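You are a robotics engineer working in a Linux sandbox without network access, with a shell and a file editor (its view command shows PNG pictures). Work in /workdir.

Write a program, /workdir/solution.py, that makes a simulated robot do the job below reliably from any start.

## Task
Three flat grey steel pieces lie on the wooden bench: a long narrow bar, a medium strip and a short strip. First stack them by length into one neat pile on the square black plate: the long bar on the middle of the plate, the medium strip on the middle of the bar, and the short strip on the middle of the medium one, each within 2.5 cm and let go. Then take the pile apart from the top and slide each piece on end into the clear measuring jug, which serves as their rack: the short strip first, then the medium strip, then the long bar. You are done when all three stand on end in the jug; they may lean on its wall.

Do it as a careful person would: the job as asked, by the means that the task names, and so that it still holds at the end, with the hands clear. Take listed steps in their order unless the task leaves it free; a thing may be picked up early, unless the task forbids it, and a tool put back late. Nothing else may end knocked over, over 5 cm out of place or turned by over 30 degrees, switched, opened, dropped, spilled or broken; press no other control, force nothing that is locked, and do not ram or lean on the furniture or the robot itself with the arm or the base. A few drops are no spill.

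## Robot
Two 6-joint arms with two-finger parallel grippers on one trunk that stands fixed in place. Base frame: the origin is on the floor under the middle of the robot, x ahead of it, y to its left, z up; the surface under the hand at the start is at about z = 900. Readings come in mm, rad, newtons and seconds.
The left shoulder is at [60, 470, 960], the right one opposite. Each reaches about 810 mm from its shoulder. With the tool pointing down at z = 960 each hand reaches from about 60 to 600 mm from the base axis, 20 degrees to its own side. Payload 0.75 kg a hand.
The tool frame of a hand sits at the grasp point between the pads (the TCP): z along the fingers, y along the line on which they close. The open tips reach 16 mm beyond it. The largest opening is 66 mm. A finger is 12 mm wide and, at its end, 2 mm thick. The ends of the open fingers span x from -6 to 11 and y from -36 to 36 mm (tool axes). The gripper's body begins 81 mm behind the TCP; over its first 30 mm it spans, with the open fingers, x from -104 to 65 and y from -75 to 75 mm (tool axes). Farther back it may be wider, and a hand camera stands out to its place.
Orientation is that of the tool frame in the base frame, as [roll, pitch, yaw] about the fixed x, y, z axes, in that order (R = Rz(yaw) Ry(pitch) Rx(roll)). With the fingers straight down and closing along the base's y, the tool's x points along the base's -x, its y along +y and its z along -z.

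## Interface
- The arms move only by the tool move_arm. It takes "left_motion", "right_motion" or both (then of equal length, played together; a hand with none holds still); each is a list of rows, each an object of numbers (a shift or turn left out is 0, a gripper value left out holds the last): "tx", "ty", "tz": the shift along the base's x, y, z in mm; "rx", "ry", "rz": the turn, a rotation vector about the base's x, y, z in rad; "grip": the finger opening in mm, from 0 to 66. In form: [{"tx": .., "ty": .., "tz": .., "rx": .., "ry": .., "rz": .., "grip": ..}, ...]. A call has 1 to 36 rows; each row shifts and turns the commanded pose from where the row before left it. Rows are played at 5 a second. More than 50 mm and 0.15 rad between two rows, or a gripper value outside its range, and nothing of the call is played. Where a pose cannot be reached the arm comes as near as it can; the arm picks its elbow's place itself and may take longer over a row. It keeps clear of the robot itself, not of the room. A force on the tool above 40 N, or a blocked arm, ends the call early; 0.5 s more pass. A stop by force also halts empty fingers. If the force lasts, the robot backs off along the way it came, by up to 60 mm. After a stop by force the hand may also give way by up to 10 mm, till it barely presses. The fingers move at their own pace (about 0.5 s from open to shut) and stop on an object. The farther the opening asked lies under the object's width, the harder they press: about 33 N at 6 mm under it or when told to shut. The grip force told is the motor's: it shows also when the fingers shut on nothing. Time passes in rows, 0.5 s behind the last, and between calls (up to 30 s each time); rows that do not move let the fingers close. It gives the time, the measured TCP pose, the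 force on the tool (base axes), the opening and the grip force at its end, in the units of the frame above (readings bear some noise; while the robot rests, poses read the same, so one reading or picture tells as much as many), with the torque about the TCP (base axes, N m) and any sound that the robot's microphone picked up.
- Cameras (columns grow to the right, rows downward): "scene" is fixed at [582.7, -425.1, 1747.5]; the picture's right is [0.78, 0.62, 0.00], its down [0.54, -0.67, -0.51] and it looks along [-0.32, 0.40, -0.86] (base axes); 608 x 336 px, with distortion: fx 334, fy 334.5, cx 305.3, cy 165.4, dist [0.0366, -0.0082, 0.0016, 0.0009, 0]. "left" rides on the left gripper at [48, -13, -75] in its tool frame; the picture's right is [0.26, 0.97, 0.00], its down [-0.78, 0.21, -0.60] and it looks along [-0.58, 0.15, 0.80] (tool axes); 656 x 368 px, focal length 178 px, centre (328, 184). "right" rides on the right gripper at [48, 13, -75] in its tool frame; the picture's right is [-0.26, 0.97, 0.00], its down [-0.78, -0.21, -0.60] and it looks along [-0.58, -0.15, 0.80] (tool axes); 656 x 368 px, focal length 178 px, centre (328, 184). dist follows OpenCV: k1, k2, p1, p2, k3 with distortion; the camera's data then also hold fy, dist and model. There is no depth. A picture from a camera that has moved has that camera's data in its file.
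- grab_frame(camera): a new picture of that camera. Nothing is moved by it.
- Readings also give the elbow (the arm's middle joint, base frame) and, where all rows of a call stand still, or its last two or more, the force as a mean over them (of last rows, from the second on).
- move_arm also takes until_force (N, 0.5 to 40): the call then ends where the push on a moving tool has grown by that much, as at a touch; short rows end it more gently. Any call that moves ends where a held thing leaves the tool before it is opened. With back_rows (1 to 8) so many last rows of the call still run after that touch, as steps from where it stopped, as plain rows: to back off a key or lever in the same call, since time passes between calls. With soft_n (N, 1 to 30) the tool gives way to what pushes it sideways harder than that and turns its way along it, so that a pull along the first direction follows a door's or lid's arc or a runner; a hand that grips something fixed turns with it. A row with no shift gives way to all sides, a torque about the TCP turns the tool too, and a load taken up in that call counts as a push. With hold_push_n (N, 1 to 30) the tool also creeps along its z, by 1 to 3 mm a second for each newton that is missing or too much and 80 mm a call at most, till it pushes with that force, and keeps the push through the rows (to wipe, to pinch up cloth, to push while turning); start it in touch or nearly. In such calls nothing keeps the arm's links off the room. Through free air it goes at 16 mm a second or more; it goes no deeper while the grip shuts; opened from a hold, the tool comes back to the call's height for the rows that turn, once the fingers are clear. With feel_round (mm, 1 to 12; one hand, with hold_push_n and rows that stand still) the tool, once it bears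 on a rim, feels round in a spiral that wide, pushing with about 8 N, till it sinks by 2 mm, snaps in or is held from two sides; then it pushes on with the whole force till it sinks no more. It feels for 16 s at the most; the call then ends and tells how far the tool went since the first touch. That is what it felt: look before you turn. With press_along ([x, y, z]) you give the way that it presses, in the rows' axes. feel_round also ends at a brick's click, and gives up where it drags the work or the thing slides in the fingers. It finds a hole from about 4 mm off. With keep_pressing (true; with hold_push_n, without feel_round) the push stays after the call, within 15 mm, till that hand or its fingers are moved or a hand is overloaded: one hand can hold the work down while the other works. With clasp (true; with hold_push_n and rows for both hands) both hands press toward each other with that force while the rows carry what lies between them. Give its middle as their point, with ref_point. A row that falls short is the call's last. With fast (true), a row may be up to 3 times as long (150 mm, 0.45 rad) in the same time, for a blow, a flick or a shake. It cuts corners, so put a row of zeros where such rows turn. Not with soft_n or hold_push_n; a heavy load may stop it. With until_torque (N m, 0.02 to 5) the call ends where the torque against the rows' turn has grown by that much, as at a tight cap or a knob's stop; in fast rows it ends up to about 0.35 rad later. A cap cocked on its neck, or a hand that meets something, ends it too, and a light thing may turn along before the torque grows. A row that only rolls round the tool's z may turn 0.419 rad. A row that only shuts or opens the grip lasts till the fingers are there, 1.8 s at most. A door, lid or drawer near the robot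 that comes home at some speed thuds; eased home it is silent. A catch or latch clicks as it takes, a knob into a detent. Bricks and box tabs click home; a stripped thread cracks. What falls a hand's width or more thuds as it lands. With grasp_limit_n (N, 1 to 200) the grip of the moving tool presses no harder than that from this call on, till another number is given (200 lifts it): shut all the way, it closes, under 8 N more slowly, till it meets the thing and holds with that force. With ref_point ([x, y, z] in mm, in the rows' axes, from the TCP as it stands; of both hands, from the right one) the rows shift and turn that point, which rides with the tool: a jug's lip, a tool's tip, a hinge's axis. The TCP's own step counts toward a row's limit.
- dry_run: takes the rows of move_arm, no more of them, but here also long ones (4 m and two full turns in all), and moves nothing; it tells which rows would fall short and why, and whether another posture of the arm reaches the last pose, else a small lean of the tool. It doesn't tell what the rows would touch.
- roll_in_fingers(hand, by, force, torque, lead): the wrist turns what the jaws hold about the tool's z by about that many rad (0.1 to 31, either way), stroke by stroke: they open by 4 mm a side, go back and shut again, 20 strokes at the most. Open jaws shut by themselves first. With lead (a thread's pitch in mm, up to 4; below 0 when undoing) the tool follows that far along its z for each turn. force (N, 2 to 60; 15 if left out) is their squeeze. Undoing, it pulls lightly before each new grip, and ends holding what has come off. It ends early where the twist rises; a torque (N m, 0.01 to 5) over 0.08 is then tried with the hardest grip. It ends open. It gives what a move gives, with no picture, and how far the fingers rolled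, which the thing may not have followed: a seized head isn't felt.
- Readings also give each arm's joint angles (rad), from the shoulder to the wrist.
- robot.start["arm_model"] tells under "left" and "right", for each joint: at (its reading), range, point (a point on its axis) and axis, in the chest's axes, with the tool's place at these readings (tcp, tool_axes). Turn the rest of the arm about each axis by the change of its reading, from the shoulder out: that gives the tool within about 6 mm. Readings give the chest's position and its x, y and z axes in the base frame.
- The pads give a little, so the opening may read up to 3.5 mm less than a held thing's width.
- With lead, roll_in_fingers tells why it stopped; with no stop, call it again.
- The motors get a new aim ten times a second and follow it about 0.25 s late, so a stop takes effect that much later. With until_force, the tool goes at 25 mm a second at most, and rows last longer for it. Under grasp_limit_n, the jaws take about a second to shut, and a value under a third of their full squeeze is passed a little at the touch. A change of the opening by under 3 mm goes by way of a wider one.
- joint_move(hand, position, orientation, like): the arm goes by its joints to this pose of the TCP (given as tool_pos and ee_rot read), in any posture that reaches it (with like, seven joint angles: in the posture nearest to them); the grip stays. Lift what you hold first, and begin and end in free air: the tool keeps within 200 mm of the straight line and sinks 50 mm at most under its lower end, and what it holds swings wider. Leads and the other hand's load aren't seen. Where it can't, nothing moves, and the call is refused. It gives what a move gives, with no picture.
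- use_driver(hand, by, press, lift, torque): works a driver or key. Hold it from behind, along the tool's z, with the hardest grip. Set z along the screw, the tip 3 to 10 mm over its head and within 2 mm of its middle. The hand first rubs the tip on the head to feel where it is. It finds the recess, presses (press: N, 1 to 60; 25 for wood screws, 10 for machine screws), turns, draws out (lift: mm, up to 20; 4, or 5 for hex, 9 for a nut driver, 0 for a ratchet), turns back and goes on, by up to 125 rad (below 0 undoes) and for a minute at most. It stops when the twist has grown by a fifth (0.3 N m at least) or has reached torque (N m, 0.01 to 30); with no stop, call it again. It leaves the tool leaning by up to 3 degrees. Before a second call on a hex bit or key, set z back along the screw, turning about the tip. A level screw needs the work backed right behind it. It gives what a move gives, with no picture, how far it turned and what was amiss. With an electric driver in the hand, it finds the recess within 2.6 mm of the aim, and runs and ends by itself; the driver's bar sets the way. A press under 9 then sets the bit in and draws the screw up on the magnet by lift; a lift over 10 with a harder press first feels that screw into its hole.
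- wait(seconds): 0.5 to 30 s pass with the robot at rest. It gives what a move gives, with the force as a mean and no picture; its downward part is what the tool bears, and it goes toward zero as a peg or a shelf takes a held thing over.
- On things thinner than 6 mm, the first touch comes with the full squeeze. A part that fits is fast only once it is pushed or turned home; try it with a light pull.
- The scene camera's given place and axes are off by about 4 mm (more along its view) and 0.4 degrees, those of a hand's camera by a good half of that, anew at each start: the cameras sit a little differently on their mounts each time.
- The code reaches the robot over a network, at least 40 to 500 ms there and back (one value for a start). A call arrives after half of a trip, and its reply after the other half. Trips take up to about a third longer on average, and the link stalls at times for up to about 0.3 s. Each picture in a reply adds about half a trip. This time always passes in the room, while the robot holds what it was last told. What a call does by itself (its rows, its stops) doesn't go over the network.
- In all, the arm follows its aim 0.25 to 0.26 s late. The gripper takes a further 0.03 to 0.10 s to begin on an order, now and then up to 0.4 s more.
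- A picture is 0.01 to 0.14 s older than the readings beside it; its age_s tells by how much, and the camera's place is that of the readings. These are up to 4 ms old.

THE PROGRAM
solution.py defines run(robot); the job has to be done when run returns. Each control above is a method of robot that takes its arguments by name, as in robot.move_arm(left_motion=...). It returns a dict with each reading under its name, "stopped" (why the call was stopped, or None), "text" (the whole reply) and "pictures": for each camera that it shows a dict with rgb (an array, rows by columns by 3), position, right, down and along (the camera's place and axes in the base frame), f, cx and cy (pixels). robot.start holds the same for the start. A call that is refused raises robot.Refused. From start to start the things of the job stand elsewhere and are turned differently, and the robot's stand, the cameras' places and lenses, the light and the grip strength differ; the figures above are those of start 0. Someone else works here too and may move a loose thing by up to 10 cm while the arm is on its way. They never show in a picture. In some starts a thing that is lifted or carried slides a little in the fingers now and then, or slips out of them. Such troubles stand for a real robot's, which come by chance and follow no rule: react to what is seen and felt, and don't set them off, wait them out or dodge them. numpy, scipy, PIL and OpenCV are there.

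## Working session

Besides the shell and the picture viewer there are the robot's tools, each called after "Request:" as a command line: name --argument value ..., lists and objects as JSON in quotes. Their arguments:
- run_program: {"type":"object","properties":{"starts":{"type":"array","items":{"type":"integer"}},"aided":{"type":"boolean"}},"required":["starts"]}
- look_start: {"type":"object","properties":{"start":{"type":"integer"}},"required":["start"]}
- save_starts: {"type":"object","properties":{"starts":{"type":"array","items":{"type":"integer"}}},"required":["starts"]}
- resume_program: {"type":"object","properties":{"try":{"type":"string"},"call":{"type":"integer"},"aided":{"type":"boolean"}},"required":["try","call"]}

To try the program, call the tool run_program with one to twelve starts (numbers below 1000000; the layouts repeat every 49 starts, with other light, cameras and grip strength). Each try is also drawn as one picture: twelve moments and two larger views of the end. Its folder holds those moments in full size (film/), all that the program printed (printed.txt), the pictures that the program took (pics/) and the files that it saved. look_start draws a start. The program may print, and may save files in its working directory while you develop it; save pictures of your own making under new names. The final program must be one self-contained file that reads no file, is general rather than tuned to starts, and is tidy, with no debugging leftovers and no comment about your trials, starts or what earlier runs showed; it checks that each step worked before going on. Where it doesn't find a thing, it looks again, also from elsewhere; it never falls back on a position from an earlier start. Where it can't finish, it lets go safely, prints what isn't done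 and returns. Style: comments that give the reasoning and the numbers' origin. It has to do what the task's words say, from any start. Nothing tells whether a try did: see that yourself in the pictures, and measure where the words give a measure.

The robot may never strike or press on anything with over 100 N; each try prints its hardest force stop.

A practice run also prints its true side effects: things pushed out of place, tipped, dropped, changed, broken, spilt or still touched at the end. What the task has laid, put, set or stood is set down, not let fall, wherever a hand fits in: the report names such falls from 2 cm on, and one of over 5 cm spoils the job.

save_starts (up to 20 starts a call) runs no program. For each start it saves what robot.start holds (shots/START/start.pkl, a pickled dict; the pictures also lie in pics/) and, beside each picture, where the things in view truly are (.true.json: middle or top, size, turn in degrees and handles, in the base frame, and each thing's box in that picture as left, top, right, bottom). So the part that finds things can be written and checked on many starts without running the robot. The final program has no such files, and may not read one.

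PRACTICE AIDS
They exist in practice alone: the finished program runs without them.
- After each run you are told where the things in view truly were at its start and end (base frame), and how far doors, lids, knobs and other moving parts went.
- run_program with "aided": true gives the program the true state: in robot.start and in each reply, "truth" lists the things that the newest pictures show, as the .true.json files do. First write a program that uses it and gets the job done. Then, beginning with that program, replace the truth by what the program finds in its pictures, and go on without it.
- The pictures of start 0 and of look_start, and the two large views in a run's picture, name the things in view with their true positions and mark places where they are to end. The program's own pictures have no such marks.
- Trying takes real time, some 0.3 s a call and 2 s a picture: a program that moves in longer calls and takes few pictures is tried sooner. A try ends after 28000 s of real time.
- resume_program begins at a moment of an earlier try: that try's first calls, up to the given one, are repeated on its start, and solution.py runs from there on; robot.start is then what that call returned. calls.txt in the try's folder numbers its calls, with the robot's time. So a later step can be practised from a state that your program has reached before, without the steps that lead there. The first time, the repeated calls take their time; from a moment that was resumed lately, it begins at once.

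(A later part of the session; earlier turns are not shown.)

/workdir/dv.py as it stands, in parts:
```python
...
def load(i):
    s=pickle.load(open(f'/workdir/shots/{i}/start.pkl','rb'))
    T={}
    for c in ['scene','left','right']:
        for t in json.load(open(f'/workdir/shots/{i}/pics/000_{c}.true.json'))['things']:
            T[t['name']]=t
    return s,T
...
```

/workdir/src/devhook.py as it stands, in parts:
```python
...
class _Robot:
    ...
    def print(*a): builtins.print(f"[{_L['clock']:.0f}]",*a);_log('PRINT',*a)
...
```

```bash
cd /workdir/runs/013_start0; cut -c1-240 log.txt | sed 's/np.float64//; s/pla\[.*H/H/' | sed -n 150,235p; cd ../..; cat cl.py; cat lk.py
```

```text
[300   455]   grip ((66.0),) -> 66.1
[310   466]   lower -> 0.8 off [0.9 2.  0.9] el 57
[311   466]   look#44 left cam [-0.   0.1  0.6] conf med,sho  seen sho H10 0.3s
[312   469]   grip (0, 12.0) -> 49.8
[312   469] stand_up  left 0.17
[317   476]   gauge#45 ok tilt 25 swing 10->5.7 ahead 41->45.7 above -2.4 true hang 19 err [-1.2 -0.6 -0.5]
[318   477]   grip (0,) -> 49.5 held err [ 0.7 -0.3 -0.7] tilt 71 z [932.0, 1049.0]
[318   477] lay_down  left [[530.  -10.    1.6]]
[330   501]   travel left [ 530.  -45. 1064.] yt[-90.  21.] off [-68.9  64.9 -45.3] room 2 el 0 held err [ 0.8 -0.6 -0.4] tilt 75 z [901.0, 1019.0]
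[334   508] STOPPED stopped in row 3 (left hand): the force on the tool passed its limit at 40 N (the readings
[335   509]   lower -> None off [-56.7  58.2 -35.1] el 4 held err [  0.1  22.2 -17.2] tilt 40 z [901.0, 984.0]
[336   511]   grip (0, 12.0) -> 49.6 held err [  0.1  22.1 -17.1] tilt 41 z [900.0, 984.0]
[339   517] STOPPED stopped in row 11 (left hand): the force on the tool passed its limit at 40 N (the reading
[341   520] STOPPED stopped in row 4 (left hand): the force on the tool passed its limit at 40 N (the readings
[343   524] STOPPED stopped in row 3 (left hand): the force on the tool passed its limit at 40 N (the readings
[345   527] STOPPED stopped in row 3 (left hand): the force on the tool passed its limit at 40 N (the readings
[346   529] PRINT Trying again: the left arm is blocked.
[346   529] free_hands 
[348   532] lay_down  left 
[349   535] STOPPED stopped in row 3 (left hand): the force on the tool passed its limit at 40 N (the readings
[353   543]   travel left [ 488.  140. 1064.] yt[-60.  21.] off [-0.8  1.2  5.8] room 45 el 45 held err [  6.8 -10.3   1.8] tilt 87 z [949.0, 1070.0]
[365   556]   lower -> 2.2 off [-0.8  1.3  1.7] el 56 held err [  6.3 -10.5   1.7] tilt 88 z [900.0, 1020.0]
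[366   557]   grip (0, 12.0) -> 50.2 held err [  6.4 -10.5   2.1] tilt 88 z [900.0, 1021.0]
[376   569]   lower -> 3.8 off [-0.1  0.5  3.8] el 84 held err [-18.2  33.8 -41.8] tilt 0 z [900.0, 908.0]
[376   569] let_go  left
[377   571]   grip (66,) -> 65.9
[380   575]   grip (66.0,) -> 65.9
[381   575]   look#46 left cam [ 1.  -0.9 -0.1] conf f,sho  seen sho H10 0.2s
[382   577]   grip (66.0,) -> 65.9
[383   578]   grip (66.0,) -> 65.6
[383   578] take_stock 
[386   585]   travel left [ 300.  560. 1180.] yt[-0. 20.] off [-0.8  2.3  0.6] room 406 el 84
[387   585]   look#47 scene cam [-0.1  0.2 -0.1] conf jug,lon,med,pla,sho  seen jug,lon,med,pla,sho H10 0.2s
[390   592]   travel left [ 310.  156. 1165.] yt[-53.  20.] off [-0.3  0.1  3.6] room 111 el 63
[391   592]   look#48 left cam [2.2 0.2 0.1] conf f,jug,lon,med,pla,sho  seen jug H10 0.3s
[394   598]   travel left [ 487.  183. 1068.] yt[-75.  30.] off [-2.  -0.5  1.4] room 63 el 61
[395   598]   look#49 left cam [-1.  -1.6 -1.6] conf f,jug,lon,sho  seen jug H10 0.3s
[398   606]   travel left [ 127.  224. 1124.] yt[-31.  50.] off [1.  0.6 0.4] room 208 el 111
[399   606]   look#50 left cam [-1.2  2.6  0.9] conf f,jug,lon,med,sho  seen jug H10 0.3s
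[402   613]   travel left [ 400.  386. 1095.] yt[-53.  50.] off [-0.1 -0.5 -3.3] room 216 el 107
[403   613]   look#51 left cam [-0.3 -1.7 -0.2] conf f,jug,med,sho  seen jug H10 0.4s
[403   613]   relay? short strip ['125.77', 'left', '-40.00', '[530.  -10.    1.6]']
[403   613] pick  left short strip -40.00
[406   621]   travel left [444. 216. 961.] yt[-60.  15.] off [ 2.8 -1.3  0.4] room 34 el 81
[407   621]   look#52 left cam [0.9 0.3 0.8] conf f,sho  seen sho H10 0.3s
[409   624]   grip ((66.0),) -> 65.9
[417   632]   lower -> 1.2 off [ 0.5 -0.2  1.4] el 84
[418   632]   look#53 left cam [-0.2 -0.1  0.2] conf f,sho  seen sho H10 0.3s
[419   636]   grip (0, 12.0) -> 50.1
[419   636] stand_up  left 0.17
[424   642]   gauge#54 ok tilt 25 swing 10->4.4 ahead 38->43.0 above -2.5 true hang 20 err [ 0.6 -1.9 -0.6]
[425   644]   grip (0,) -> 49.7 held err [ 2.1 -1.7 -1. ] tilt 70 z [929.0, 1044.0]
[425   644] lay_down  left [[530.  -10.    1.6]]
[437   670]   travel left [ 530.  -46. 1061.] yt[-90.  19.] off [-70.8  65.6 -42.3] room 0 el 3 held err [ 1.2 -1.9 -0.4] tilt 75 z [904.0, 1022.0]
[441   676] STOPPED stopped in row 3 (left hand): the force on the tool passed its limit at 40 N (the readings
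[442   678]   lower -> None off [-56.   59.4 -33.2] el 9 held err [  0.5  18.9 -15.2] tilt 40 z [901.0, 984.0]
[443   679]   grip (0, 12.0) -> 49.7 held err [  0.6  17.3 -14.7] tilt 42 z [900.0, 986.0]
[450   698] STOPPED stopped in row 8 (left hand): the arm was blocked (hand on something outside); the command
[451   700]   lower -> 28.7 off [11.6 -5.9 29.4] el 10 held err [  0.2  15.7 -24.8] tilt 15 z [900.0, 941.0]
[451   700] let_go  left
[452   701]   grip (66,) -> 65.3
[455   706]   grip (66.0,) -> 65.9
[456   706]   look#55 left cam [ 0.4 -1.4  0.4] conf f,lon,pla,sho  seen sho H10 0.2s
[456   706]   relay? short strip ['65.04', 'right', '0.00', '[ 530.  -250.     1.6]']
[456   706] pick  right short strip 0.00 
[468   723]   travel left [ 300.  560. 1180.] yt[-0. 20.] off [ 251.6 -496.4 -189. ] room 64 el 9
[471   732]   travel right [537. -43. 949.] yt[87. 45.] off [ 3.4 -1.1  2.2] room 73 el 42
[472   732]   look#56 right cam [ 0.4 -0.2 -0.2] conf f sho=0.15/162 seen  H10 0.5s
[473   732]   look#57 scene cam [-0.  -0.  -0.1] conf lon,pla sho=0.24/2 seen  H10 0.4s
[475   736] PRINT Trying again: the short strip does not lie as it did.
[475   736] free_hands 
[476   737]   grip (66.0,) -> 65.9
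[477   738]   grip (66.0,) -> 65.6
[477   738] take_stock 
[489   753]   travel left [ 300.  560. 1180.] yt[-0. 20.] off [ 256.5 -486.3 -177.9] room 71 el 9
[492   761]   travel right [ 300. -560. 1180.] yt[-0. 20.] off [-2.9 -1.3  1.2] room 485 el 84
[493   761]   look#58 scene cam [-0.4  0.2 -0. ] conf lon,med,pla,sho jug=0.25/107 seen lon,med,pla,sho H10 0.2s
[504   775]   travel left [ 310.  155. 1165.] yt[-53.  20.] off [ 238.2  -78.2 -141. ] room 70 el 9
[505   775]   look#59 left cam [-0.1  0.2 -0. ] conf f,lon,pla,sho jug=0.38/157 seen  H10 0.3s
[516   788]   travel left [ 300.  560. 1180.] yt[-0. 20.] off [ 246.8 -477.4 -147.8] room 70 el 8
[519   794]   travel right [ 464. -117. 1108.] yt[61. 30.] off [ 0.1 -0.2  0.5] room 95 el 52
[520   794]   look#60 right cam [0.1 0.4 0.2] conf f,sho jug=0.51/46 seen  H10 0.2s
[532   811]   travel left [ 300.  560. 1180.] yt[-0. 20.] off [ 257.3 -464.5 -117.1] room -29 el 10
[535   819]   travel right [ 300. -560. 1180.] yt[-0. 20.] off [ 0.2 -0.2 -3. ] room 114 el 85
[536   819]   look#61 scene cam [-0.3  0.1 -0. ] conf lon,med,pla,sho jug=0.47 seen  H10 1.0s
[547   835]   travel left [ 482.  280. 1125.] yt[-47.  20.] off [  73.9 -168.5  -49.1] room -28 el 9
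import pickle,sys,numpy as np
np.set_printoptions(precision=1,suppress=True,linewidth=220)
L=pickle.load(open(sys.argv[1]+'/log.pkl','rb'));a,b=int(sys.argv[2]),int(sys.argv[3]);last={}
for i,(k,kw,r) in enumerate(L['calls']):
    h='left' if 'left_motion' in kw else 'right' if 'right_motion' in kw else None
    if h and a<=i+1<=b:
        rows=kw[h+'_motion'];d=np.array([[q.get(x,0) for x in('tx','ty','tz','rx','ry','rz')] for q in rows]).sum(0);p=np.array(r[h+'_tool_pos'])
        T={t['name']:t for t in r.get('truth') or []}
        print(i+1,h[0],len(rows),'cmd',d[:3],d[3:]*57.3,'got',p-last[h],'at',p,'F',r[h+'_contact_force'],'w',r[h+'_gripper_width'],rows[0].get('grip',''),*[(n[:5],T[n]['centre'],T[n].get('tilt')) for n in T if any(n.startswith(x) for x in sys.argv[4:])])
    elif a<=i+1<=b: print(i+1,k,kw)
    for s in('left','right'):
        if s+'_tool_pos' in r: last[s]=np.array(r[s+'_tool_pos'])
"""replay logged looks: python lk.py run idx...  (-r: rerun study; -p plain)"""
import sys,pickle,time
exec(open('t1.py').read().split("if __name__")[0]);exec(open('src/p3.py').read())
def world_of(L,snap):
    w=World({h:Arm(h,L['start']) for h in('left','right')});w.__dict__.update(pickle.loads(pickle.dumps(snap)));w.loads={k:held_of(v) for k,v in w.loads.items()};return w
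def held_of(t): return None if t is None else Held(*t)
def pic_of(e): return Picture(e['source'],e['data'],e['opening'],held_of(e['held']))
if __name__=='__main__':
    a=[x for x in sys.argv[1:] if not x.startswith('-')];L=pickle.load(open(a[0]+'/log.pkl','rb'));ims=[]
    for i in map(int,a[1:]):
        e=L['looks'][i];pic=pic_of(e)
        if '-r' in sys.argv and e['kind']=='study':
            w=world_of(L,e['before']);print(i,w.study(pic,e['wanted']),errs(w,e['T']) if e['T'] else '')
        else: w=world_of(L,e.get('after',e['before']));w2=world_of(L,e['before']);w2.prepare(pic)
        im=pic.rgb[:,:,::-1].clip(0,255).astype(np.uint8).copy() if '-p' in sys.argv else show(w,pic)
        cv2.putText(im,str(i),(5,18),0,.6,(0,255,255),2);ims.append(cv2.resize(im,(656,368)))
    cv2.imwrite('dev/a.png',mont(ims,3 if len(ims)>4 else 2))
```

```bash
cd /workdir; python cl.py runs/013_start0 99 103 long; python cl.py runs/013_start0 225 232 short; python cl.py runs/013_start0 267 274 short;  python cl.py runs/013_start0 311 336 short
```

```text
99 grab_frame {'camera': 'right'}
100 r 1 cmd [0 0 0] [0. 0. 0.] got [0.  0.2 0.1] at [ 469.7 -309.9  918.2] F [0.1, -3.5, 11.4] w 49.5 0.0 ('long ', [469.0, -309.0, 904.0], 0)
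101 r 4 cmd [-4.4  2.1 52.4] [ 1.1 -2.4  0.6] got [-6.8  3.4 31.6] at [ 462.9 -306.5  949.8] F [-2.6, -1.5, -1.2] w 0.0  ('long ', [463.0, -308.0, 904.0], 0)
102 wait {'seconds': 1}
103 l 1 cmd [0 0 0] [0. 0. 0.] got [0. 0. 0.] at [ 305.4  556.5 1184. ] F [0.6, 0.1, -0.4] w 65.7 66.0 ('long ', [463.0, -308.0, 904.0], 0)
225 grab_frame {'camera': 'left'}
226 l 1 cmd [0 0 0] [0. 0. 0.] got [-0.7 -1.2 -0.2] at [499.5 147.  919.6] F [-11.2, 8.3, 3.6] w 49.9 0.0 ('short', [499.0, 109.0, 904.0], 0)
227 l 3 cmd [ 1.4  1.5 62.3] [-4.  -2.4 -0.2] got [-2.5 -1.4 27.2] at [497.  145.6 946.8] F [-0.4, -1.4, -12.1] w 49.9  ('short', [496.0, 108.0, 920.0], 15)
228 l 3 cmd [ 0.5  3.7 35.8] [-3.2 -0.6  0.1] got [ 4.8  2.  35. ] at [501.8 147.6 981.8] F [1.1, -2.0, -11.8] w 49.9  ('short', [501.0, 116.0, 940.0], 37)
229 l 3 cmd [-3.6  1.9 23.2] [-2.3 -0.3 -0.2] got [-1.3 -0.4 25.7] at [ 500.5  147.2 1007.5] F [-0.5, -0.4, -8.8] w 50.0  ('short', [500.0, 131.0, 944.0], 43)
230 l 3 cmd [-3.1  3.3 34.4] [-2.5  0.5  0.2] got [-1.5  1.3  9.6] at [ 499.   148.5 1017.1] F [-7.2, 5.0, -2.9] w 31.8  ('short', [501.0, 143.0, 904.0], 0)
231 wait {'seconds': 1}
232 l 1 cmd [0 0 0] [0. 0. 0.] got [0.1 0.  0. ] at [ 499.4  148.  1017.2] F [5.5, -2.1, 2.0] w 66.2 66.0 ('short', [501.0, 143.0, 904.0], 0)
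267 grab_frame {'camera': 'left'}
268 l 1 cmd [0 0 0] [0. 0. 0.] got [-0.4  0.3  0. ] at [500.6 180.6 918.8] F [2.9, -1.5, 9.9] w 49.9 0.0 ('short', [500.0, 143.0, 904.0], 0)
269 l 3 cmd [ 0.7 -4.6 62.8] [-5.2 -2.5 -0.4] got [-1.9 -3.7 29.8] at [498.7 176.9 948.6] F [0.8, -1.4, -11.2] w 49.9  ('short', [497.0, 141.0, 921.0], 17)
270 l 3 cmd [ -2.  -16.4  30.5] [-4.   0.1 -0.1] got [  1.2 -15.3  35. ] at [499.9 161.6 983.6] F [-5.3, 2.8, -12.0] w 49.9  ('short', [499.0, 132.0, 941.0], 39)
271 l 3 cmd [  0.5 -21.5   4. ] [-2.9  1.7 -0.1] got [  0.9 -21.1  27. ] at [ 500.8  140.5 1010.6] F [-20.1, 11.7, -7.8] w 50.0  ('short', [501.0, 139.0, 907.0], 3)
272 l 3 cmd [-3.6 -2.8 51.9] [-4.  -1.1 -0.1] got [-0.2 -2.9 -3.7] at [ 500.6  137.6 1006.9] F [17.5, -10.2, 5.6] w 29.7  ('short', [501.0, 139.0, 904.0], 0)
273 wait {'seconds': 1}
274 l 1 cmd [0 0 0] [0. 0. 0.] got [-0.1  0.  -0.1] at [ 501.5  139.2 1005.7] F [12.2, -7.0, 3.8] w 66.1 66.0 ('short', [501.0, 139.0, 904.0], 0)
311 grab_frame {'camera': 'left'}
312 l 1 cmd [0 0 0] [0. 0. 0.] got [-1.8 -1.2  0.1] at [499.5 177.6 918.9] F [-3.9, 5.1, 6.7] w 49.8 0.0 ('short', [500.0, 139.0, 904.0], 0)
313 l 3 cmd [ 0.7 -1.8 61.6] [-5.2 -2.5 -0.2] got [-2.7 -3.3 28.8] at [496.8 174.3 947.7] F [-0.2, -0.8, -12.4] w 49.8  ('short', [496.0, 137.0, 921.0], 16)
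314 l 3 cmd [ 0.8 -7.2 35.2] [-4.1 -0.6  0.2] got [ 3.4 -8.1 32.7] at [500.2 166.2 980.4] F [-2.3, 0.0, -11.6] w 50.0  ('short', [500.0, 134.0, 939.0], 37)
315 l 3 cmd [ -2.8 -17.   14.3] [-3.3  1.  -0.9] got [ -1.5 -14.6  25.8] at [ 498.7  151.6 1006.2] F [-11.3, 6.6, -11.8] w 50.0  ('short', [498.0, 130.0, 953.0], 57)
316 l 3 cmd [-0.9 -0.1 48.4] [-4.3 -1.1  0.3] got [ 2.8 -4.8 40. ] at [ 501.5  146.8 1046.2] F [-2.7, 0.2, -12.9] w 49.8  ('short', [502.0, 134.0, 987.0], 71)
317 grab_frame {'camera': 'left'}
318 l 1 cmd [0 0 0] [0. 0. 0.] got [-0.3  0.2  3.4] at [ 501.2  147.  1049.6] F [-6.7, 3.2, -12.6] w 49.5 0.0 ('short', [501.0, 134.0, 991.0], 71)
319 l 4 cmd [ 16.3 -28.    0.8] [-5.9  1.7  4.7] got [ 12.5 -24.9  16. ] at [ 513.7  122.1 1065.6] F [-23.3, 13.7, -12.8] w 49.5  ('short', [515.0, 103.0, 1008.0], 65)
320 l 33 cmd [ -18.6 -116.   -18.9] [-4.3 -0.8 -2.6] got [ -15.4 -116.8  -21.6] at [ 498.3    5.3 1044. ] F [-6.1, 5.9, -2.8] w 49.5  ('short', [500.0, -20.0, 988.0], 60)
321 l 3 cmd [-9.9  1.3 -0.6] [ 2.5  0.4 -1. ] got [-9.9  0.7 -4. ] at [ 488.4    6.  1040. ] F [-7.0, 6.3, -5.4] w 49.5  ('short', [488.0, -17.0, 983.0], 62)
322 l 7 cmd [-27.4  14.6 -18.8] [13.3 -0.4 -2.2] got [-26.5  15.3 -18.5] at [ 461.9   21.3 1021.5] F [-4.7, 6.9, -5.4] w 49.5  ('short', [462.0, 12.0, 962.0], 75)
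323 l 4 cmd [-1.5 -0.6  0.3] [ 0.3 -0.1 -0.4] got [-1.8  0.4  3.9] at [ 460.1   21.7 1025.4] F [-4.4, 6.1, -4.9] w 49.5  ('short', [461.0, 12.0, 966.0], 75)
324 l 3 cmd [ 1.4 -0.1 -3.2] [-0.2  0.6  0. ] got [-0.3 -0.7  0. ] at [ 459.8   21.  1025.4] F [-6.8, 6.7, -3.0] w 49.5  ('short', [460.0, 12.0, 966.0], 75)
325 l 3 cmd [ 1.4  0.2 -3.5] [0.2 0.3 0.2] got [ 2.   0.5 -6.8] at [ 461.8   21.5 1018.6] F [10.6, -6.4, 7.9] w 49.5  ('short', [462.0, 12.0, 959.0], 75)
326 l 3 cmd [-3.3 -2.5  2.9] [ 0.2 -0.5 -0.4] got [-3.4 -1.5  6. ] at [ 458.4   20.  1024.6] F [-2.9, 6.3, -2.1] w 49.5  ('short', [459.0, 11.0, 965.0], 75)
327 l 1 cmd [ 5.3  1.  -1.8] [-0.7  0.1  0.6] got [ 0.4 -0.2 -1.4] at [ 458.8   19.8 1023.2] F [-2.2, 1.4, 0.3] w 49.5  ('short', [459.0, 10.0, 964.0], 75)
328 l 2 cmd [ 1.4  2.7 -2.1] [0.8 0.  0.4] got [ 2.1  0.9 -0.2] at [ 460.9   20.7 1023. ] F [-1.6, 0.7, 0.2] w 49.5  ('short', [461.0, 11.0, 964.0], 75)
329 l 2 cmd [-3.2 -2.6 -1.2] [ 0.3  0.1 -0.3] got [ 0.8  1.  -4.5] at [ 461.7   21.7 1018.5] F [-5.5, 5.3, -4.1] w 49.5  ('short', [462.0, 13.0, 959.0], 76)
330 l 1 cmd [-2.7 -1.3 17.9] [-1.9 -1.  -0.2] got [-0.9 -1.4  0.5] at [ 460.8   20.3 1019. ] F [1.7, -0.2, -5.4] w 49.5  ('short', [460.0, 11.0, 960.0], 75)
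331 l 3 cmd [ 13.9 -11.6 -48.2] [ 1.1  0.4 -0. ] got [  8.4 -11.9  -2.6] at [ 469.2    8.4 1016.4] F [-12.1, 12.2, 11.1] w 49.8  ('short', [469.0, -3.0, 958.0], 73)
332 l 4 cmd [  1.5   2.7 -31. ] [3.4 2.3 0.2] got [ 0.5  3.4 -2.7] at [ 469.7   11.8 1013.7] F [-12.0, 13.9, 24.9] w 49.8  ('short', [470.0, -1.0, 958.0], 70)
333 l 3 cmd [  2.9  -2.5 -30.2] [ 2.   1.5 -0.2] got [ 0.2  0.5 -0.5] at [ 469.9   12.3 1013.2] F [-10.4, 11.9, 26.2] w 49.7  ('short', [470.0, -1.0, 958.0], 70)
334 l 3 cmd [  2.8  -3.1 -30.1] [ 1.8  1.5 -0.3] got [  3.1   1.2 -29.2] at [473.   13.5 984. ] F [-10.1, 9.4, -5.0] w 49.7  ('short', [473.0, -18.0, 942.0], 40)
335 wait {'seconds': 1}
336 l 1 cmd [0 0 0] [0. 0. 0.] got [ 0.  -0.1  0.1] at [473.1  13.4 984.4] F [-7.8, 7.4, -3.2] w 49.6 0.0 ('short', [473.0, -18.0, 942.0], 41)
```

```bash
cd /workdir; python cl.py runs/013_start0 450 470 short water; python - <<'E'
import pickle
L=pickle.load(open('runs/013_start0/log.pkl','rb'))
for i in (100,229,322,326,329,333,449,458,462):
    print(i+1,L['calls'][i][2]['text'][:900]);print()
E
```

```text
450 l 8 cmd [-9.7 32.7 -7.8] [-8.7 -1.3  3.1] got [ 0.4  0.  -0.5] at [541.3  34.6 949.1] F [0.8, -0.8, 0.7] w 49.8  ('short', [539.0, -7.0, 920.0], 15) ('water', [394.0, 76.0, 993.0], 47)
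451 wait {'seconds': 1}
452 l 1 cmd [0 0 0] [0. 0. 0.] got [ 0.7  1.5 -2.9] at [542.1  36.1 946.1] F [-13.3, 9.7, -4.7] w 65.3 66.0 ('short', [539.0, -4.0, 904.0], 0) ('water', [387.0, 76.0, 993.0], 48)
453 l 5 cmd [ 0.5 24.2 37.3] [-0.1 -0.6 -0.1] got [ 2.5 21.  19.8] at [544.6  57.1 965.9] F [-11.5, 6.2, -11.9] w 65.8  ('short', [539.0, -4.0, 904.0], 0) ('water', [392.0, 79.0, 992.0], 51)
454 l 3 cmd [-1.2  5.7 16.1] [-0.6 -1.  -0.1] got [ 1.6  1.6 15.9] at [546.2  58.7 981.8] F [8.2, -5.2, -1.9] w 65.9  ('short', [539.0, -4.0, 904.0], 0) ('water', [411.0, 88.0, 982.0], 70)
455 l 1 cmd [0 0 0] [0. 0. 0.] got [-0.7  0.   1.2] at [545.5  58.7 983. ] F [8.8, -4.5, -1.4] w 65.9 66.0 ('short', [539.0, -4.0, 904.0], 0) ('water', [408.0, 83.0, 966.0], 86)
456 grab_frame {'camera': 'left'}
457 l 19 cmd [-5.5 32.4 -6.2] [-8.3 -1.4  4.3] got [ 2.8 -1.3 -2. ] at [548.3  57.4 981. ] F [-17.9, 9.6, -12.7] w 65.9  ('short', [539.0, -4.0, 904.0], 0) ('water', [409.0, 83.0, 966.0], 86)
458 l 25 cmd [-146.9  455.7  122.4] [-8.6  9.3 72.2] got [1.4 1.3 4.6] at [549.7  58.7 985.6] F [6.2, -4.7, -1.9] w 65.9  ('short', [539.0, -4.0, 904.0], 0) ('water', [409.0, 83.0, 966.0], 86)
459 l 15 cmd [-216.4  484.2  144.3] [ 1.7 10.3 84.7] got [0.2 0.4 0.5] at [549.9  59.1 986.1] F [-5.7, 1.9, -6.7] w 65.9  ('short', [539.0, -4.0, 904.0], 0) ('water', [409.0, 83.0, 966.0], 86)
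460 l 14 cmd [-250.4  497.5  161.1] [ 9.5 18.  92.2] got [ 0.6  0.7 -0.3] at [550.5  59.8 985.8] F [-2.5, 0.7, -6.7] w 65.9  ('short', [539.0, -4.0, 904.0], 0) ('water', [409.0, 83.0, 966.0], 86)
461 l 12 cmd [-257.4  495.2  186.8] [14.9 14.3 91. ] got [-0.9  1.   8.6] at [549.6  60.8 994.4] F [12.6, -8.6, 3.7] w 65.9  ('short', [539.0, -4.0, 904.0], 0) ('water', [409.0, 83.0, 966.0], 86)
462 l 12 cmd [-253.4  492.5  157.9] [14.2 16.5 91.3] got [0.2 1.3 0. ] at [549.8  62.1 994.4] F [11.7, -6.9, 3.1] w 65.9  ('short', [539.0, -4.0, 904.0], 0) ('water', [409.0, 83.0, 966.0], 86)
463 l 12 cmd [-253.6  491.2  157.9] [14.4 16.3 91. ] got [0.1 0.1 0.4] at [549.9  62.2 994.8] F [10.1, -5.5, 1.3] w 65.9  ('short', [539.0, -4.0, 904.0], 0) ('water', [409.0, 83.0, 966.0], 86)
464 l 12 cmd [-253.7  491.1  157.5] [14.4 16.2 90.9] got [0.4 0.9 0.4] at [550.3  63.1 995.2] F [8.2, -6.0, 0.1] w 65.9  ('short', [539.0, -4.0, 904.0], 0) ('water', [409.0, 83.0, 966.0], 86)
465 l 12 cmd [-254.1  490.2  157.2] [14.4 16.2 90.7] got [-0.2  1.5 -1.6] at [550.1  64.6 993.6] F [9.8, -7.7, 0.0] w 65.9  ('short', [539.0, -4.0, 904.0], 0) ('water', [409.0, 83.0, 966.0], 86)
466 l 12 cmd [-253.9  488.7  158.8] [14.6 15.5 90.3] got [0.2 0.9 1.1] at [550.3  65.5 994.7] F [10.6, -6.3, 1.6] w 65.9  ('short', [539.0, -4.0, 904.0], 0) ('water', [409.0, 83.0, 966.0], 86)
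467 l 12 cmd [-254.1  487.8  157.7] [14.5 15.5 90.3] got [ 0.9  1.  -4.9] at [551.2  66.5 989.8] F [-16.7, 9.7, -13.2] w 65.9  ('short', [539.0, -4.0, 904.0], 0) ('water', [409.0, 83.0, 966.0], 86)
468 l 12 cmd [-255.2  486.9  162.5] [14.4 14.6 90. ] got [-0.5  0.4  3.4] at [550.7  66.9 993.2] F [0.7, -1.9, -4.8] w 65.9  ('short', [539.0, -4.0, 904.0], 0) ('water', [409.0, 83.0, 966.0], 86)
469 r 2 cmd [  6.1  27.7 -14. ] [0.3 0.3 2.4] got [  8.5  27.  -15.8] at [ 315.3 -529.3 1169.8] F [6.5, -5.5, 7.5] w 65.6  ('short', [539.0, -4.0, 904.0], 0) ('water', [409.0, 83.0, 966.0], 86)
470 r 19 cmd [ 213.4  439.  -178.5] [ 16.2 -20.2  70.7] got [ 206.5  436.  -184.5] at [521.8 -93.3 985.3] F [-15.2, -8.8, -1.1] w 65.6  ('short', [539.0, -4.0, 904.0], 0) ('water', [409.0, 83.0, 966.0], 86)
101 clock: 153.6
left_tool_pos: [305.4, 556.5, 1184.0]
left_ee_rot: [-3.121, 0.358, -3.142]
left_contact_force: [-0.3, 0.1, -1.0]
left_wrist_torque: [-0.03, 0.02, -0.03]
left_gripper_width: 65.7
left_finger_force: 0.0
left_joint angles: [-0.476, -0.457, 0.0, 1.634, 0.18, 1.655, -0.438]
left_elbow: [-9.0, 435.1, 1255.0]
right_tool_pos: [462.9, -306.5, 949.8]
right_ee_rot: [3.04, 0.15, 3.065]
right_contact_force: [-2.6, -1.5, -1.2]
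right_wrist_torque: [0.19, -0.16, -0.02]
right_gripper_width: 0.0
right_finger_force: 26.2
right_joint angles: [0.374, 0.19, 0.0, 1.71, 0.031, 1.063, 0.428]
right_elbow: [169.0, -427.4, 1243.0]
right joints allow a turn about the tool's z of: [2.618, -3.491]
chest position: [0.0, 0.1, 960.1]
chest axes: [[1.0, 0.0, 0.0], [0.0, 1.0, 0.0], [0.0, 0.0, 1.0]]
stopped in row 4 (right hand): the held thing left the tool; the commanded pose is now the measured one

230 clock: 336.0
left_tool_pos: [499.0, 148.5, 1017.1]
left_ee_rot: [3.141, 0.431, 1.547]
left_contact_force: [-7.2, 5.0, -2.9]
left_wrist_torque: [0.08, 0.34, -0.09]
left_gripper_width: 31.8
left_finger_force: 0.0
left_joint angles: [0.496, 0.524, 0.0, 1.019, 0.387, 1.407, -1.127]
left_elbow: [237.5, 372.5, 1190.0]
right_tool_pos: [306.8, -556.1, 1185.7]
right_ee_rot: [3.065, 0.403, 3.129]
right_contact_force: [-0.4, 0.7, -0.8]
right_wrist_torque: [-0.04, -0.02, 0.07]
right_gripper_width: 65.6
right_finger_force: 0.1
right_joint angles: [-0.538, -0.464, 0.0, 1.644, 0.265, 1.644, -0.48]
right_elbow: [-11.2, -428.4, 1253.7]
left joints allow a turn about the tool's z of: [1.92, -4.189]
chest position: [0.0, 0.1, 960.1]
chest axes: [[1.0, 0.0, 0.0], [0.0, 1.0, 0.0], [0.0, 0.0, 1.0]]
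stopped in row 2 (left hand): the held thing left the tool; the commanded pose is now the measured one

323 clock: 492.2
left_tool_pos: [460.1, 21.7, 1025.4]
left_ee_rot: [-3.13, 0.375, 1.557]
left_contact_force: [-4.4, 6.1, -4.9]
left_wrist_torque: [-0.23, -0.22, 0.11]
left_gripper_width: 49.5
left_finger_force: 31.9
left_joint angles: [0.749, 0.915, 0.0, 0.262, 0.286, 1.71, -0.761]
left_elbow: [259.6, 281.3, 1097.5]
right_tool_pos: [306.8, -556.3, 1185.7]
right_ee_rot: [3.065, 0.401, 3.129]
right_contact_force: [0.0, -0.8, 0.2]
right_wrist_torque: [0.02, 0.03, -0.03]
right_gripper_width: 65.6
right_finger_force: 0.0
right_joint angles: [-0.538, -0.463, 0.0, 1.644, 0.265, 1.644, -0.48]
right_elbow: [-7.0, -429.2, 1256.6]
left joints allow a turn about the tool's z of: [0.0, 0.0]
chest position: [0.1, 0.1, 960.1]
chest axes: [[1.0, 0.0, -0.0001], [0.0, 1.0, 0.0], [0.0001, 0.0, 1.0]]

327 clock: 497.9
left_tool_pos: [458.8, 19.8, 1023.2]
left_ee_rot: [-3.122, 0.379, 1.553]
left_contact_force: [-2.2, 1.4, 0.3]
left_wrist_torque: [0.41, 0.21, -0.07]
left_gripper_width: 49.5
left_finger_force: 32.1
left_joint angles: [0.75, 0.93, 0.0, 0.241, 0.295, 1.719, -0.761]
left_elbow: [262.2, 281.6, 1089.8]
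right_tool_pos: [306.8, -556.3, 1185.6]
right_ee_rot: [3.065, 0.401, 3.129]
right_contact_force: [0.7, 0.8, -0.5]
right_wrist_torque: [-0.02, 0.02, -0.01]
right_gripper_width: 65.6
right_finger_force: 0.0
right_joint angles: [-0.538, -0.463, 0.0, 1.644, 0.265, 1.644, -0.48]
right_elbow: [-7.0, -429.2, 1256.6]
left joints allow a turn about the tool's z of: [0.0, 0.0]
chest position: [0.0, 0.1, 960.1]
chest axes: [[1.0, 0.0, -0.0001], [0.0, 1.0, 0.0], [0.0001, 0.0, 1.0]]

330 clock: 501.4
left_tool_pos: [460.8, 20.3, 1019.0]
left_ee_rot: [-3.117, 0.375, 1.56]
left_contact_force: [1.7, -0.2, -5.4]
left_wrist_torque: [0.41, 0.18, -0.04]
left_gripper_width: 49.5
left_finger_force: 32.2
left_joint angles: [0.747, 0.937, 0.0, 0.239, 0.295, 1.717, -0.759]
left_elbow: [262.7, 283.5, 1087.8]
right_tool_pos: [306.8, -556.3, 1185.6]
right_ee_rot: [3.065, 0.401, 3.129]
right_contact_force: [0.7, -0.7, -0.6]
right_wrist_torque: [0.01, 0.01, 0.01]
right_gripper_width: 65.6
right_finger_force: 0.1
right_joint angles: [-0.538, -0.463, 0.0, 1.644, 0.265, 1.644, -0.48]
right_elbow: [-7.0, -429.2, 1256.6]
left joints allow a turn about the tool's z of: [2.269, -3.84]
chest position: [0.1, 0.1, 960.1]
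chest axes: [[1.0, 0.0, -0.0001], [0.0, 1.0, 0.0], [0.0001, 0.0, 1.0]]

334 clock: 507.6
left_tool_pos: [473.0, 13.5, 984.0]
left_ee_rot: [-3.116, 0.366, 1.578]
left_contact_force: [-10.1, 9.4, -5.0]
left_wrist_torque: [-0.15, -0.21, 0.13]
left_gripper_width: 49.7
left_finger_force: 32.1
left_joint angles: [0.745, 0.986, 0.0, 0.264, 0.284, 1.651, -0.768]
left_elbow: [271.2, 273.8, 1075.7]
right_tool_pos: [306.8, -556.3, 1185.6]
right_ee_rot: [3.065, 0.401, 3.129]
right_contact_force: [-0.9, 0.7, -0.3]
right_wrist_torque: [-0.01, 0.02, 0.02]
right_gripper_width: 65.6
right_finger_force: 0.0
right_joint angles: [-0.538, -0.463, 0.0, 1.644, 0.265, 1.644, -0.48]
right_elbow: [-7.0, -429.2, 1256.6]
left joints allow a turn about the tool's z of: [2.269, -3.84]
chest position: [0.1, 0.1, 960.1]
chest axes: [[1.0, 0.0, -0.0001], [0.0, 1.0, 0.0], [0.0001, 0.0, 1.0]]
stops so far: 1, the hardest at 40 N
stopped in row 3 (left hand): the force on the tool passed its limit

450 clock: 698.2
left_tool_pos: [541.3, 34.6, 949.1]
left_ee_rot: [-3.096, 0.654, 1.543]
left_contact_force: [0.8, -0.8, 0.7]
left_wrist_torque: [0.02, 0.24, -0.18]
left_gripper_width: 49.8
left_finger_force: 13.5
left_joint angles: [0.567, 1.213, 0.0, 0.026, 0.576, 1.573, -0.948]
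left_elbow: [314.5, 307.1, 1008.2]
right_tool_pos: [306.8, -556.3, 1185.6]
right_ee_rot: [3.065, 0.402, 3.127]
right_contact_force: [-0.1, -0.3, 0.2]
right_wrist_torque: [0.05, 0.0, 0.01]
right_gripper_width: 65.6
right_finger_force: 0.0
right_joint angles: [-0.538, -0.463, 0.0, 1.644, 0.265, 1.644, -0.478]
right_elbow: [-7.0, -429.2, 1256.6]
left joints allow a turn about the tool's z of: [2.094, -4.014]
chest position: [0.0, 0.1, 960.1]
chest axes: [[1.0, 0.0, -0.0001], [0.0, 1.0, 0.0], [0.0001, 0.0, 1.0]]
stops so far: 8, the hardest at 40 N
stopped in row 8 (left hand): the arm was blocked (hand on something ou

459 clock: 713.5
left_tool_pos: [549.9, 59.1, 986.1]
left_ee_rot: [-3.105, 0.684, 1.538]
left_contact_force: [-5.7, 1.9, -6.7]
left_wrist_torque: [0.09, -0.17, 0.14]
left_gripper_width: 65.9
left_finger_force: 0.1
left_joint angles: [0.517, 1.138, 0.0, 0.061, 0.613, 1.609, -0.97]
left_elbow: [316.6, 322.4, 1030.6]
left hand out of reach, approached as far as the arm can: row 1 (row 1: joint 3 at its end (1 is at the shoulder); short by 42.0 mm and 0.105 rad)
right_tool_pos: [306.8, -556.3, 1185.6]
right_ee_rot: [3.065, 0.402, 3.127]
right_contact_force: [0.6, 0.3, 0.4]
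right_wrist_torque: [-0.03, 0.0, 0.0]
right_gripper_width: 65.6
right_finger_force: 0.0
right_joint angles: [-0.538, -0.463, 0.0, 1.644, 0.265, 1.644, -0.478]
right_elbow: [-7.0, -429.2, 1256.6]
left joints allow a turn about the tool's z of: [2.094, -4.014]
chest position: [0.0, 0.1, 960.1]
chest axes: [[1.0, 0.0, 0.0], [0.0,

463 clock: 717.7
left_tool_pos: [549.9, 62.2, 994.8]
left_ee_rot: [-3.108, 0.682, 1.55]
left_contact_force: [10.1, -5.5, 1.3]
left_wrist_torque: [-0.31, -0.23, 0.13]
left_gripper_width: 65.9
left_finger_force: 0.1
left_joint angles: [0.515, 1.134, 0.0, 0.033, 0.607, 1.625, -0.946]
left_elbow: [318.6, 327.6, 1032.5]
left hand out of reach, approached as far as the arm can: row 1 (row 1: joint 3 at its end (1 is at the shoulder); short by 45.0 mm and 0.14 rad)
right_tool_pos: [306.8, -556.3, 1185.6]
right_ee_rot: [3.065, 0.402, 3.127]
right_contact_force: [0.5, -0.2, 1.0]
right_wrist_torque: [0.01, 0.02, 0.02]
right_gripper_width: 65.6
right_finger_force: 0.1
right_joint angles: [-0.538, -0.463, 0.0, 1.644, 0.265, 1.644, -0.478]
right_elbow: [-7.0, -429.2, 1256.6]
left joints allow a turn about the tool's z of: [2.094, -4.014]
chest position: [0.0, 0.1, 960.1]
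chest axes: [[1.0, 0.0, 0.0], [0.
```

```bash
cd /workdir/runs/013_start17; cut -c1-240 log.txt | sed 's/np.float64//; s/pla\[.*H/H/' | sed -n 1,110p; cd ../..; python - <<'E'
import pickle
L=pickle.load(open('runs/013_start0/log.pkl','rb'))
print(L['start']['arm_model']['left'])
E
```

```text
[  0     0] take_stock 
[  3     7]   travel left [ 300.  560. 1180.] yt[-0. 20.] off [-0.5 -0.6  0. ] room 117 el 84
[  6    12]   travel right [ 300. -560. 1180.] yt[-0. 20.] off [-0.3 -1.7  2. ] room 119 el 83
[  7    12]   look#0 scene cam [ 0.1 -0.  -0.3] conf jug,sho pla=0.61 lon=0.66 med=0.59 sho=1.00 jug=0.93 seen jug,sho sho[-10.2  -0.9   0.4] jug[-10.9  -2.9   0. ] H48 6.1s
[  8    12]   look#1 scene cam [ 0.1 -0.  -0.1] conf jug,sho pla=0.62 lon=0.70 med=0.59 seen  sho[-10.5  -0.7   0.4] jug[-11.2  -2.6   0. ] H28 3.6s
[ 11    29]   travel left [ 398.  123. 1074.] yt[-47.  10.] off [1.6 1.3 0.1] room 81 el 51
[ 12    29]   look#2 left cam [-4.5 -4.4 -7.5] conf f,jug,sho pla=0.26 lon=0.45 med=0.41 seen  sho[-6.6  3.4  0.2] jug[-7.3  2.2  0. ] H21 9.1s
[ 15    43]   travel left [ 528.  397. 1132.] yt[-37.  40.] off [-0.3  3.9  0.9] room 125 el 69
[ 16    43]   look#3 left cam [2.5 5.2 9.8] conf f,jug,sho pla=0.57 lon=0.46 med=0.64 seen  sho[-5.6  1.3 -0.1] jug[-5.7  0.5  0. ] H16 4.0s
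[ 19    52]   travel left [ 276.  396. 1236.] yt[-22.  20.] off [ 0.3 -2.   0.4] room 329 el 72
[ 20    52]   look#4 left cam [ 0.7 -0.8 -0. ] conf f,jug,sho pla=0.30 lon=0.44 med=0.42 seen  sho[-5.5  0.9 -0.1] jug[-5.4 -0.   0. ] H14 3.5s
[ 23    60]   travel left [ 423.  599. 1132.] yt[-16.  40.] off [-0.4  1.  -0.3] room 354 el 88
[ 24    60]   look#5 left cam [1.5 0.8 0.7] conf f,jug,sho pla=0.43 lon=0.64 med=0.62 seen  sho[-5.9  0.4 -0.1] jug[-5.6 -0.6  0. ] H10 3.8s
[ 27    70]   travel left [ 172.  161. 1041.] yt[-52.  20.] off [ 0.5 -1.7 -0.8] room 288 el 103
[ 28    70]   look#6 left cam [ 0.2  0.5 -0.8] conf f,sho pla=0.27 lon=0.40 med=0.50 seen  sho[-6.2  0.5 -0.1] jug[-5.8 -0.4  0. ] H10 3.6s
[ 31    80]   travel left [ 300.  560. 1180.] yt[-0. 20.] off [ 2.  -0.1  0.4] room 384 el 84
[ 34    87]   travel right [ 379. -143. 1067.] yt[47. 20.] off [2.1 0.  1.2] room 267 el 72
[ 35    87]   look#7 right cam [-1.4  3.   2.9] conf f,jug pla=0.56 lon=0.63 med=0.45 seen  sho[-6.   0.5 -0.1] jug[-5.6 -0.3  0. ] H6 9.2s
[ 38   100]   travel right [ 587. -234. 1033.] yt[37. 30.] off [ 1.1  2.2 -0.8] room 279 el 54
[ 39   100]   look#8 right cam [-0.3 -4.5  2.2] conf f,pla pla=0.73 lon=0.59 med=0.52 seen pla H6 9.7s
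[ 42   114]   travel right [ 440. -453. 1044.] yt[22. 10.] off [-1.9  0.7 -0.6] room 500 el 86
[ 43   114]   look#9 right cam [-0.1  0.1 -0.4] conf f lon=0.40 med=0.51 seen  H6 2.9s
[ 46   121]   travel right [ 418. -382. 1235.] yt[16. 20.] off [-0.5 -2.7  2.2] room 503 el 50
[ 47   121]   look#10 right cam [-2.8 -0.6 -1.1] conf f,jug,lon,med,pla,sho lon=0.94 med=0.99 seen lon,med H1 2.8s
[ 50   128]   travel right [ 517. -368. 1067.] yt[14. 20.] off [ 2.4 -1.   1.4] room 453 el 67
[ 51   128]   look#11 right cam [-0.9 -1.9 -2.7] conf f,lon,med,pla  seen  H1 0.2s
[ 54   133]   travel right [ 472. -144. 1107.] yt[21. 30.] off [0.2 1.4 1.3] room 273 el 50
[ 55   133]   look#12 right cam [-2.2  1.4  2.3] conf f,jug,lon,med,pla,sho  seen  H3 0.3s
[ 58   140]   travel right [ 300. -560. 1180.] yt[-0. 20.] off [ 0.7 -0.2  0.7] room 681 el 83
[ 61   145]   travel left [ 564.  350. 1068.] yt[-15.  20.] off [ 0.7 -0.9 -1.2] room 70 el 53
[ 62   145]   look#13 left cam [-2.2  2.3  1.6] conf f,jug,pla,sho  seen  H2 0.2s
[ 65   152]   travel left [ 474.   65. 1082.] yt[-46.  50.] off [-0.5 -1.3  3.1] room 72 el 68
[ 66   152]   look#14 left cam [-2.3 -1.2  0.7] conf f,jug,lon,med,pla  seen  H1 0.3s
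[ 66   152] pick  right long bar 0.00 
[ 69   160]   travel left [ 300.  560. 1180.] yt[-0. 20.] off [ 0.3 -0.5  0.4] room 387 el 84
[ 72   167]   travel right [ 600. -248.  952.] yt[ 0. 40.] off [ 0.8  0.1 -0. ] room 307 el 69
[ 73   167]   look#15 right cam [ 3.  -0.7 -2.5] conf f,lon,med,pla  seen lon H1 0.2s
[ 76   171]   grip ((46.0),) -> 46.2
[ 86   181]   lower -> 2.5 off [2.4 0.9 2.5] el 63
[ 87   181]   look#16 right cam [-1.1 -0.1 -0.3] conf lon,med  seen lon H1 0.2s
[ 88   183]   grip (0, 200.0) -> 29.6
[ 90   185] put  right  ['plate']
[ 93   190]   travel right [ 585. -113.  960.] yt[36. 40.] off [ 0.6  0.4 -1.1] room 179 el 54 held err [-5.2 -2.   0.2] tilt 1 z [936.0, 951.0]
[ 94   190]   look#17 right cam [0.5 0.9 1. ] conf jug pla=0.37/1 seen  H1 0.4s
[ 95   190]   look#18 scene cam [0.2 1.1 0.2] conf jug,pla,sho  seen pla H1 0.1s
[103   199]   lower -> 1.4 off [-0.4  0.8  1.3] el 45 held err [-4.8 -1.5  1.3] tilt 0 z [906.0, 916.0]
[103   199] let_go  right
[104   200]   grip (46,) -> 45.6
[107   204]   grip (66.0,) -> 65.9
[108   204]   look#19 right cam [-1.6 -0.  -0. ] conf f,lon,pla  seen lon H1 0.2s
[108   204] pick  right medium strip 0.00 
[111   210]   travel right [ 524. -344.  952.] yt[ 0. 40.] off [-1.4 -2.8 -0.4] room 417 el 99
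[112   210]   look#20 right cam [-2.1 -0.6 -0.4] conf f,med  seen med H1 0.2s
[114   213]   grip ((66.0),) -> 65.9
[123   222]   lower -> 2.9 off [0.2 0.7 3.1] el 93
[124   222]   look#21 right cam [-0.  -0.1 -0. ] conf f,med  seen med H1 0.2s
[125   224]   grip (0, 200.0) -> 49.7
[127   227] put  right  ['plate', 'long bar']
[130   232]   travel right [ 586. -114.  970.] yt[36. 40.] off [0.4 0.6 0.8] room 183 el 51 held err [-6.8 -1.8 -0.6] tilt 1 z [951.0, 960.0]
[131   232]   look#22 right cam [1.3 0.9 0.7] conf  pla=0.31/1 lon=0.35/364 seen  H1 1.4s
[132   232]   look#23 scene cam [0.1 1.2 0. ] conf jug,lon,pla,sho  seen lon,pla H1 0.1s
[140   242]   lower -> 0.2 off [ 0.3  0.3 -0. ] el 43 held err [-5.4 -1.4 -0. ] tilt 0 z [916.0, 924.0]
[140   242] let_go  right
[141   243]   grip (66,) -> 65.6
[144   247]   grip (66.0,) -> 65.6
[145   247]   look#24 right cam [-1.8 -0.7  0.4] conf f,med,pla  seen med H1 0.2s
[145   247]   relay? short strip ['93.83', 'left', '-40.00', '[380.   80.    0.5]']
[145   247] pick  left short strip -40.00
[148   258]   travel right [ 300. -560. 1180.] yt[-0. 20.] off [ 0.3  0.5 -1.1] room 714 el 84
[151   264]   travel left [541. 322. 959.] yt[ 0. 25.] off [-0.4 -1.7  1.4] room 28 el 78
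[152   264]   look#25 left cam [-0.9 -1.9  0.1] conf f,sho sho=0.80/58 seen sho H1 0.7s
[152   264] PRINT Trying again: the left hand cannot get to its place.
[152   264] free_hands 
[153   266]   grip (66.0,) -> 65.9
[154   267]   grip (66.0,) -> 65.6
[154   267] take_stock 
[157   273]   travel left [ 300.  560. 1180.] yt[-0. 20.] off [ 0.5 -1.4  0.7] room 387 el 83
[158   273]   look#26 scene cam [ 0.   1.8 -0.6] conf jug,lon,med,pla,sho  seen jug,lon,med,pla,sho H1 0.2s
[158   273]   relay? short strip ['274.91', 'left', '-40.00', '[380.   80.    0.5]']
[158   273] pick  left short strip -40.00
[158   273] PRINT Trying again: the left hand cannot get to its place.
[158   273] free_hands 
[159   278]   grip (66.0,) -> 65.9
[160   279]   grip (66.0,) -> 65.6
[160   279] take_stock 
[161   279]   look#27 scene cam [-0.   1.  -0.2] conf jug,lon,med,pla,sho  seen jug,lon,med,pla,sho H1 0.2s
[161   279]   relay? short strip ['273.73', 'left', '-40.00', '[380.   80.    0.5]']
[161   279] pick  left short strip -40.00
[161   279] PRINT Trying again: the left hand cannot get to its place.
[161   279] free_hands 
[162   283]   grip (66.0,) -> 65.9
[163   284]   grip (66.0,) -> 65.6
[163   284] take_stock 
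[164   284]   look#28 scene cam [-0.   0.6 -0.1] conf jug,lon,med,pla,sho  seen jug,lon,med,pla,sho H1 0.2s
[164   284]   relay? short strip ['273.86', 'left', '-40.00', '[380.   80.    0.5]']
[164   284] pick  left short strip -40.00
[164   284] PRINT Trying again: the left hand cannot get to its place.
[164   284] free_hands 
[165   288]   grip (66.0,) -> 65.9
[166   289]   grip (66.0,) -> 65.6
[166   289] take_stock 
[167   289]   look#29 scene cam [-0.   0.4 -0.1] conf jug,lon,med,pla,sho  seen jug,lon,med,pla,sho H2 0.3s
[167   289]   relay? short strip ['274.43', 'left', '-40.00', '[380.   80.    0.5]']
[167   289] pick  left short strip -40.00
[167   289] PRINT Trying again: the left hand cannot get to its place.
[167   289] free_hands 
[168   293]   grip (66.0,) -> 65.9
[169   294]   grip (66.0,) -> 65.6
[169   294] take_stock 
[170   294]   look#30 scene cam [-0.   0.3 -0. ] conf jug,lon,med,pla,sho  seen jug,lon,med,pla,sho H2 0.2s
{'at': [1.08228, 0.53826, 0.0, 0.68783, 0.00035, 1.93068, 1.07966], 'range': [[-3.05433, 3.05433], [-1.81514, 1.22173], [0.0, 0.0], [0.03491, 3.10669], [-3.05433, 3.05433], [-1.8326, 2.19911], [-3.05433, 3.05433]], 'point': [[60.0, 470.0, -48.0], [60.0, 470.0, 0.0], [60.0, 470.0, 0.0], [156.2, 289.0, 227.0], [244.5, 122.8, 294.6], [288.7, 39.7, 328.4], [287.9, 41.1, 223.7]], 'axis': [[0.0, 0.0, -1.0], [0.883, 0.4693, 0.0], [0.0, 0.0, 0.0], [0.883, 0.4693, 0.0], [-0.4417, 0.8311, -0.3379], [0.8831, 0.4693, -0.0003], [0.0074, -0.0132, 0.9999]], 'slides': [False, False, False, False, False, False, False], 'tcp': [287.3, 42.4, 128.7], 'tool_axes': [[-1.0, 0.0019, 0.0066], [0.002, 0.9999, 0.0132], [-0.0066, 0.0132, -0.9999]]}
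```

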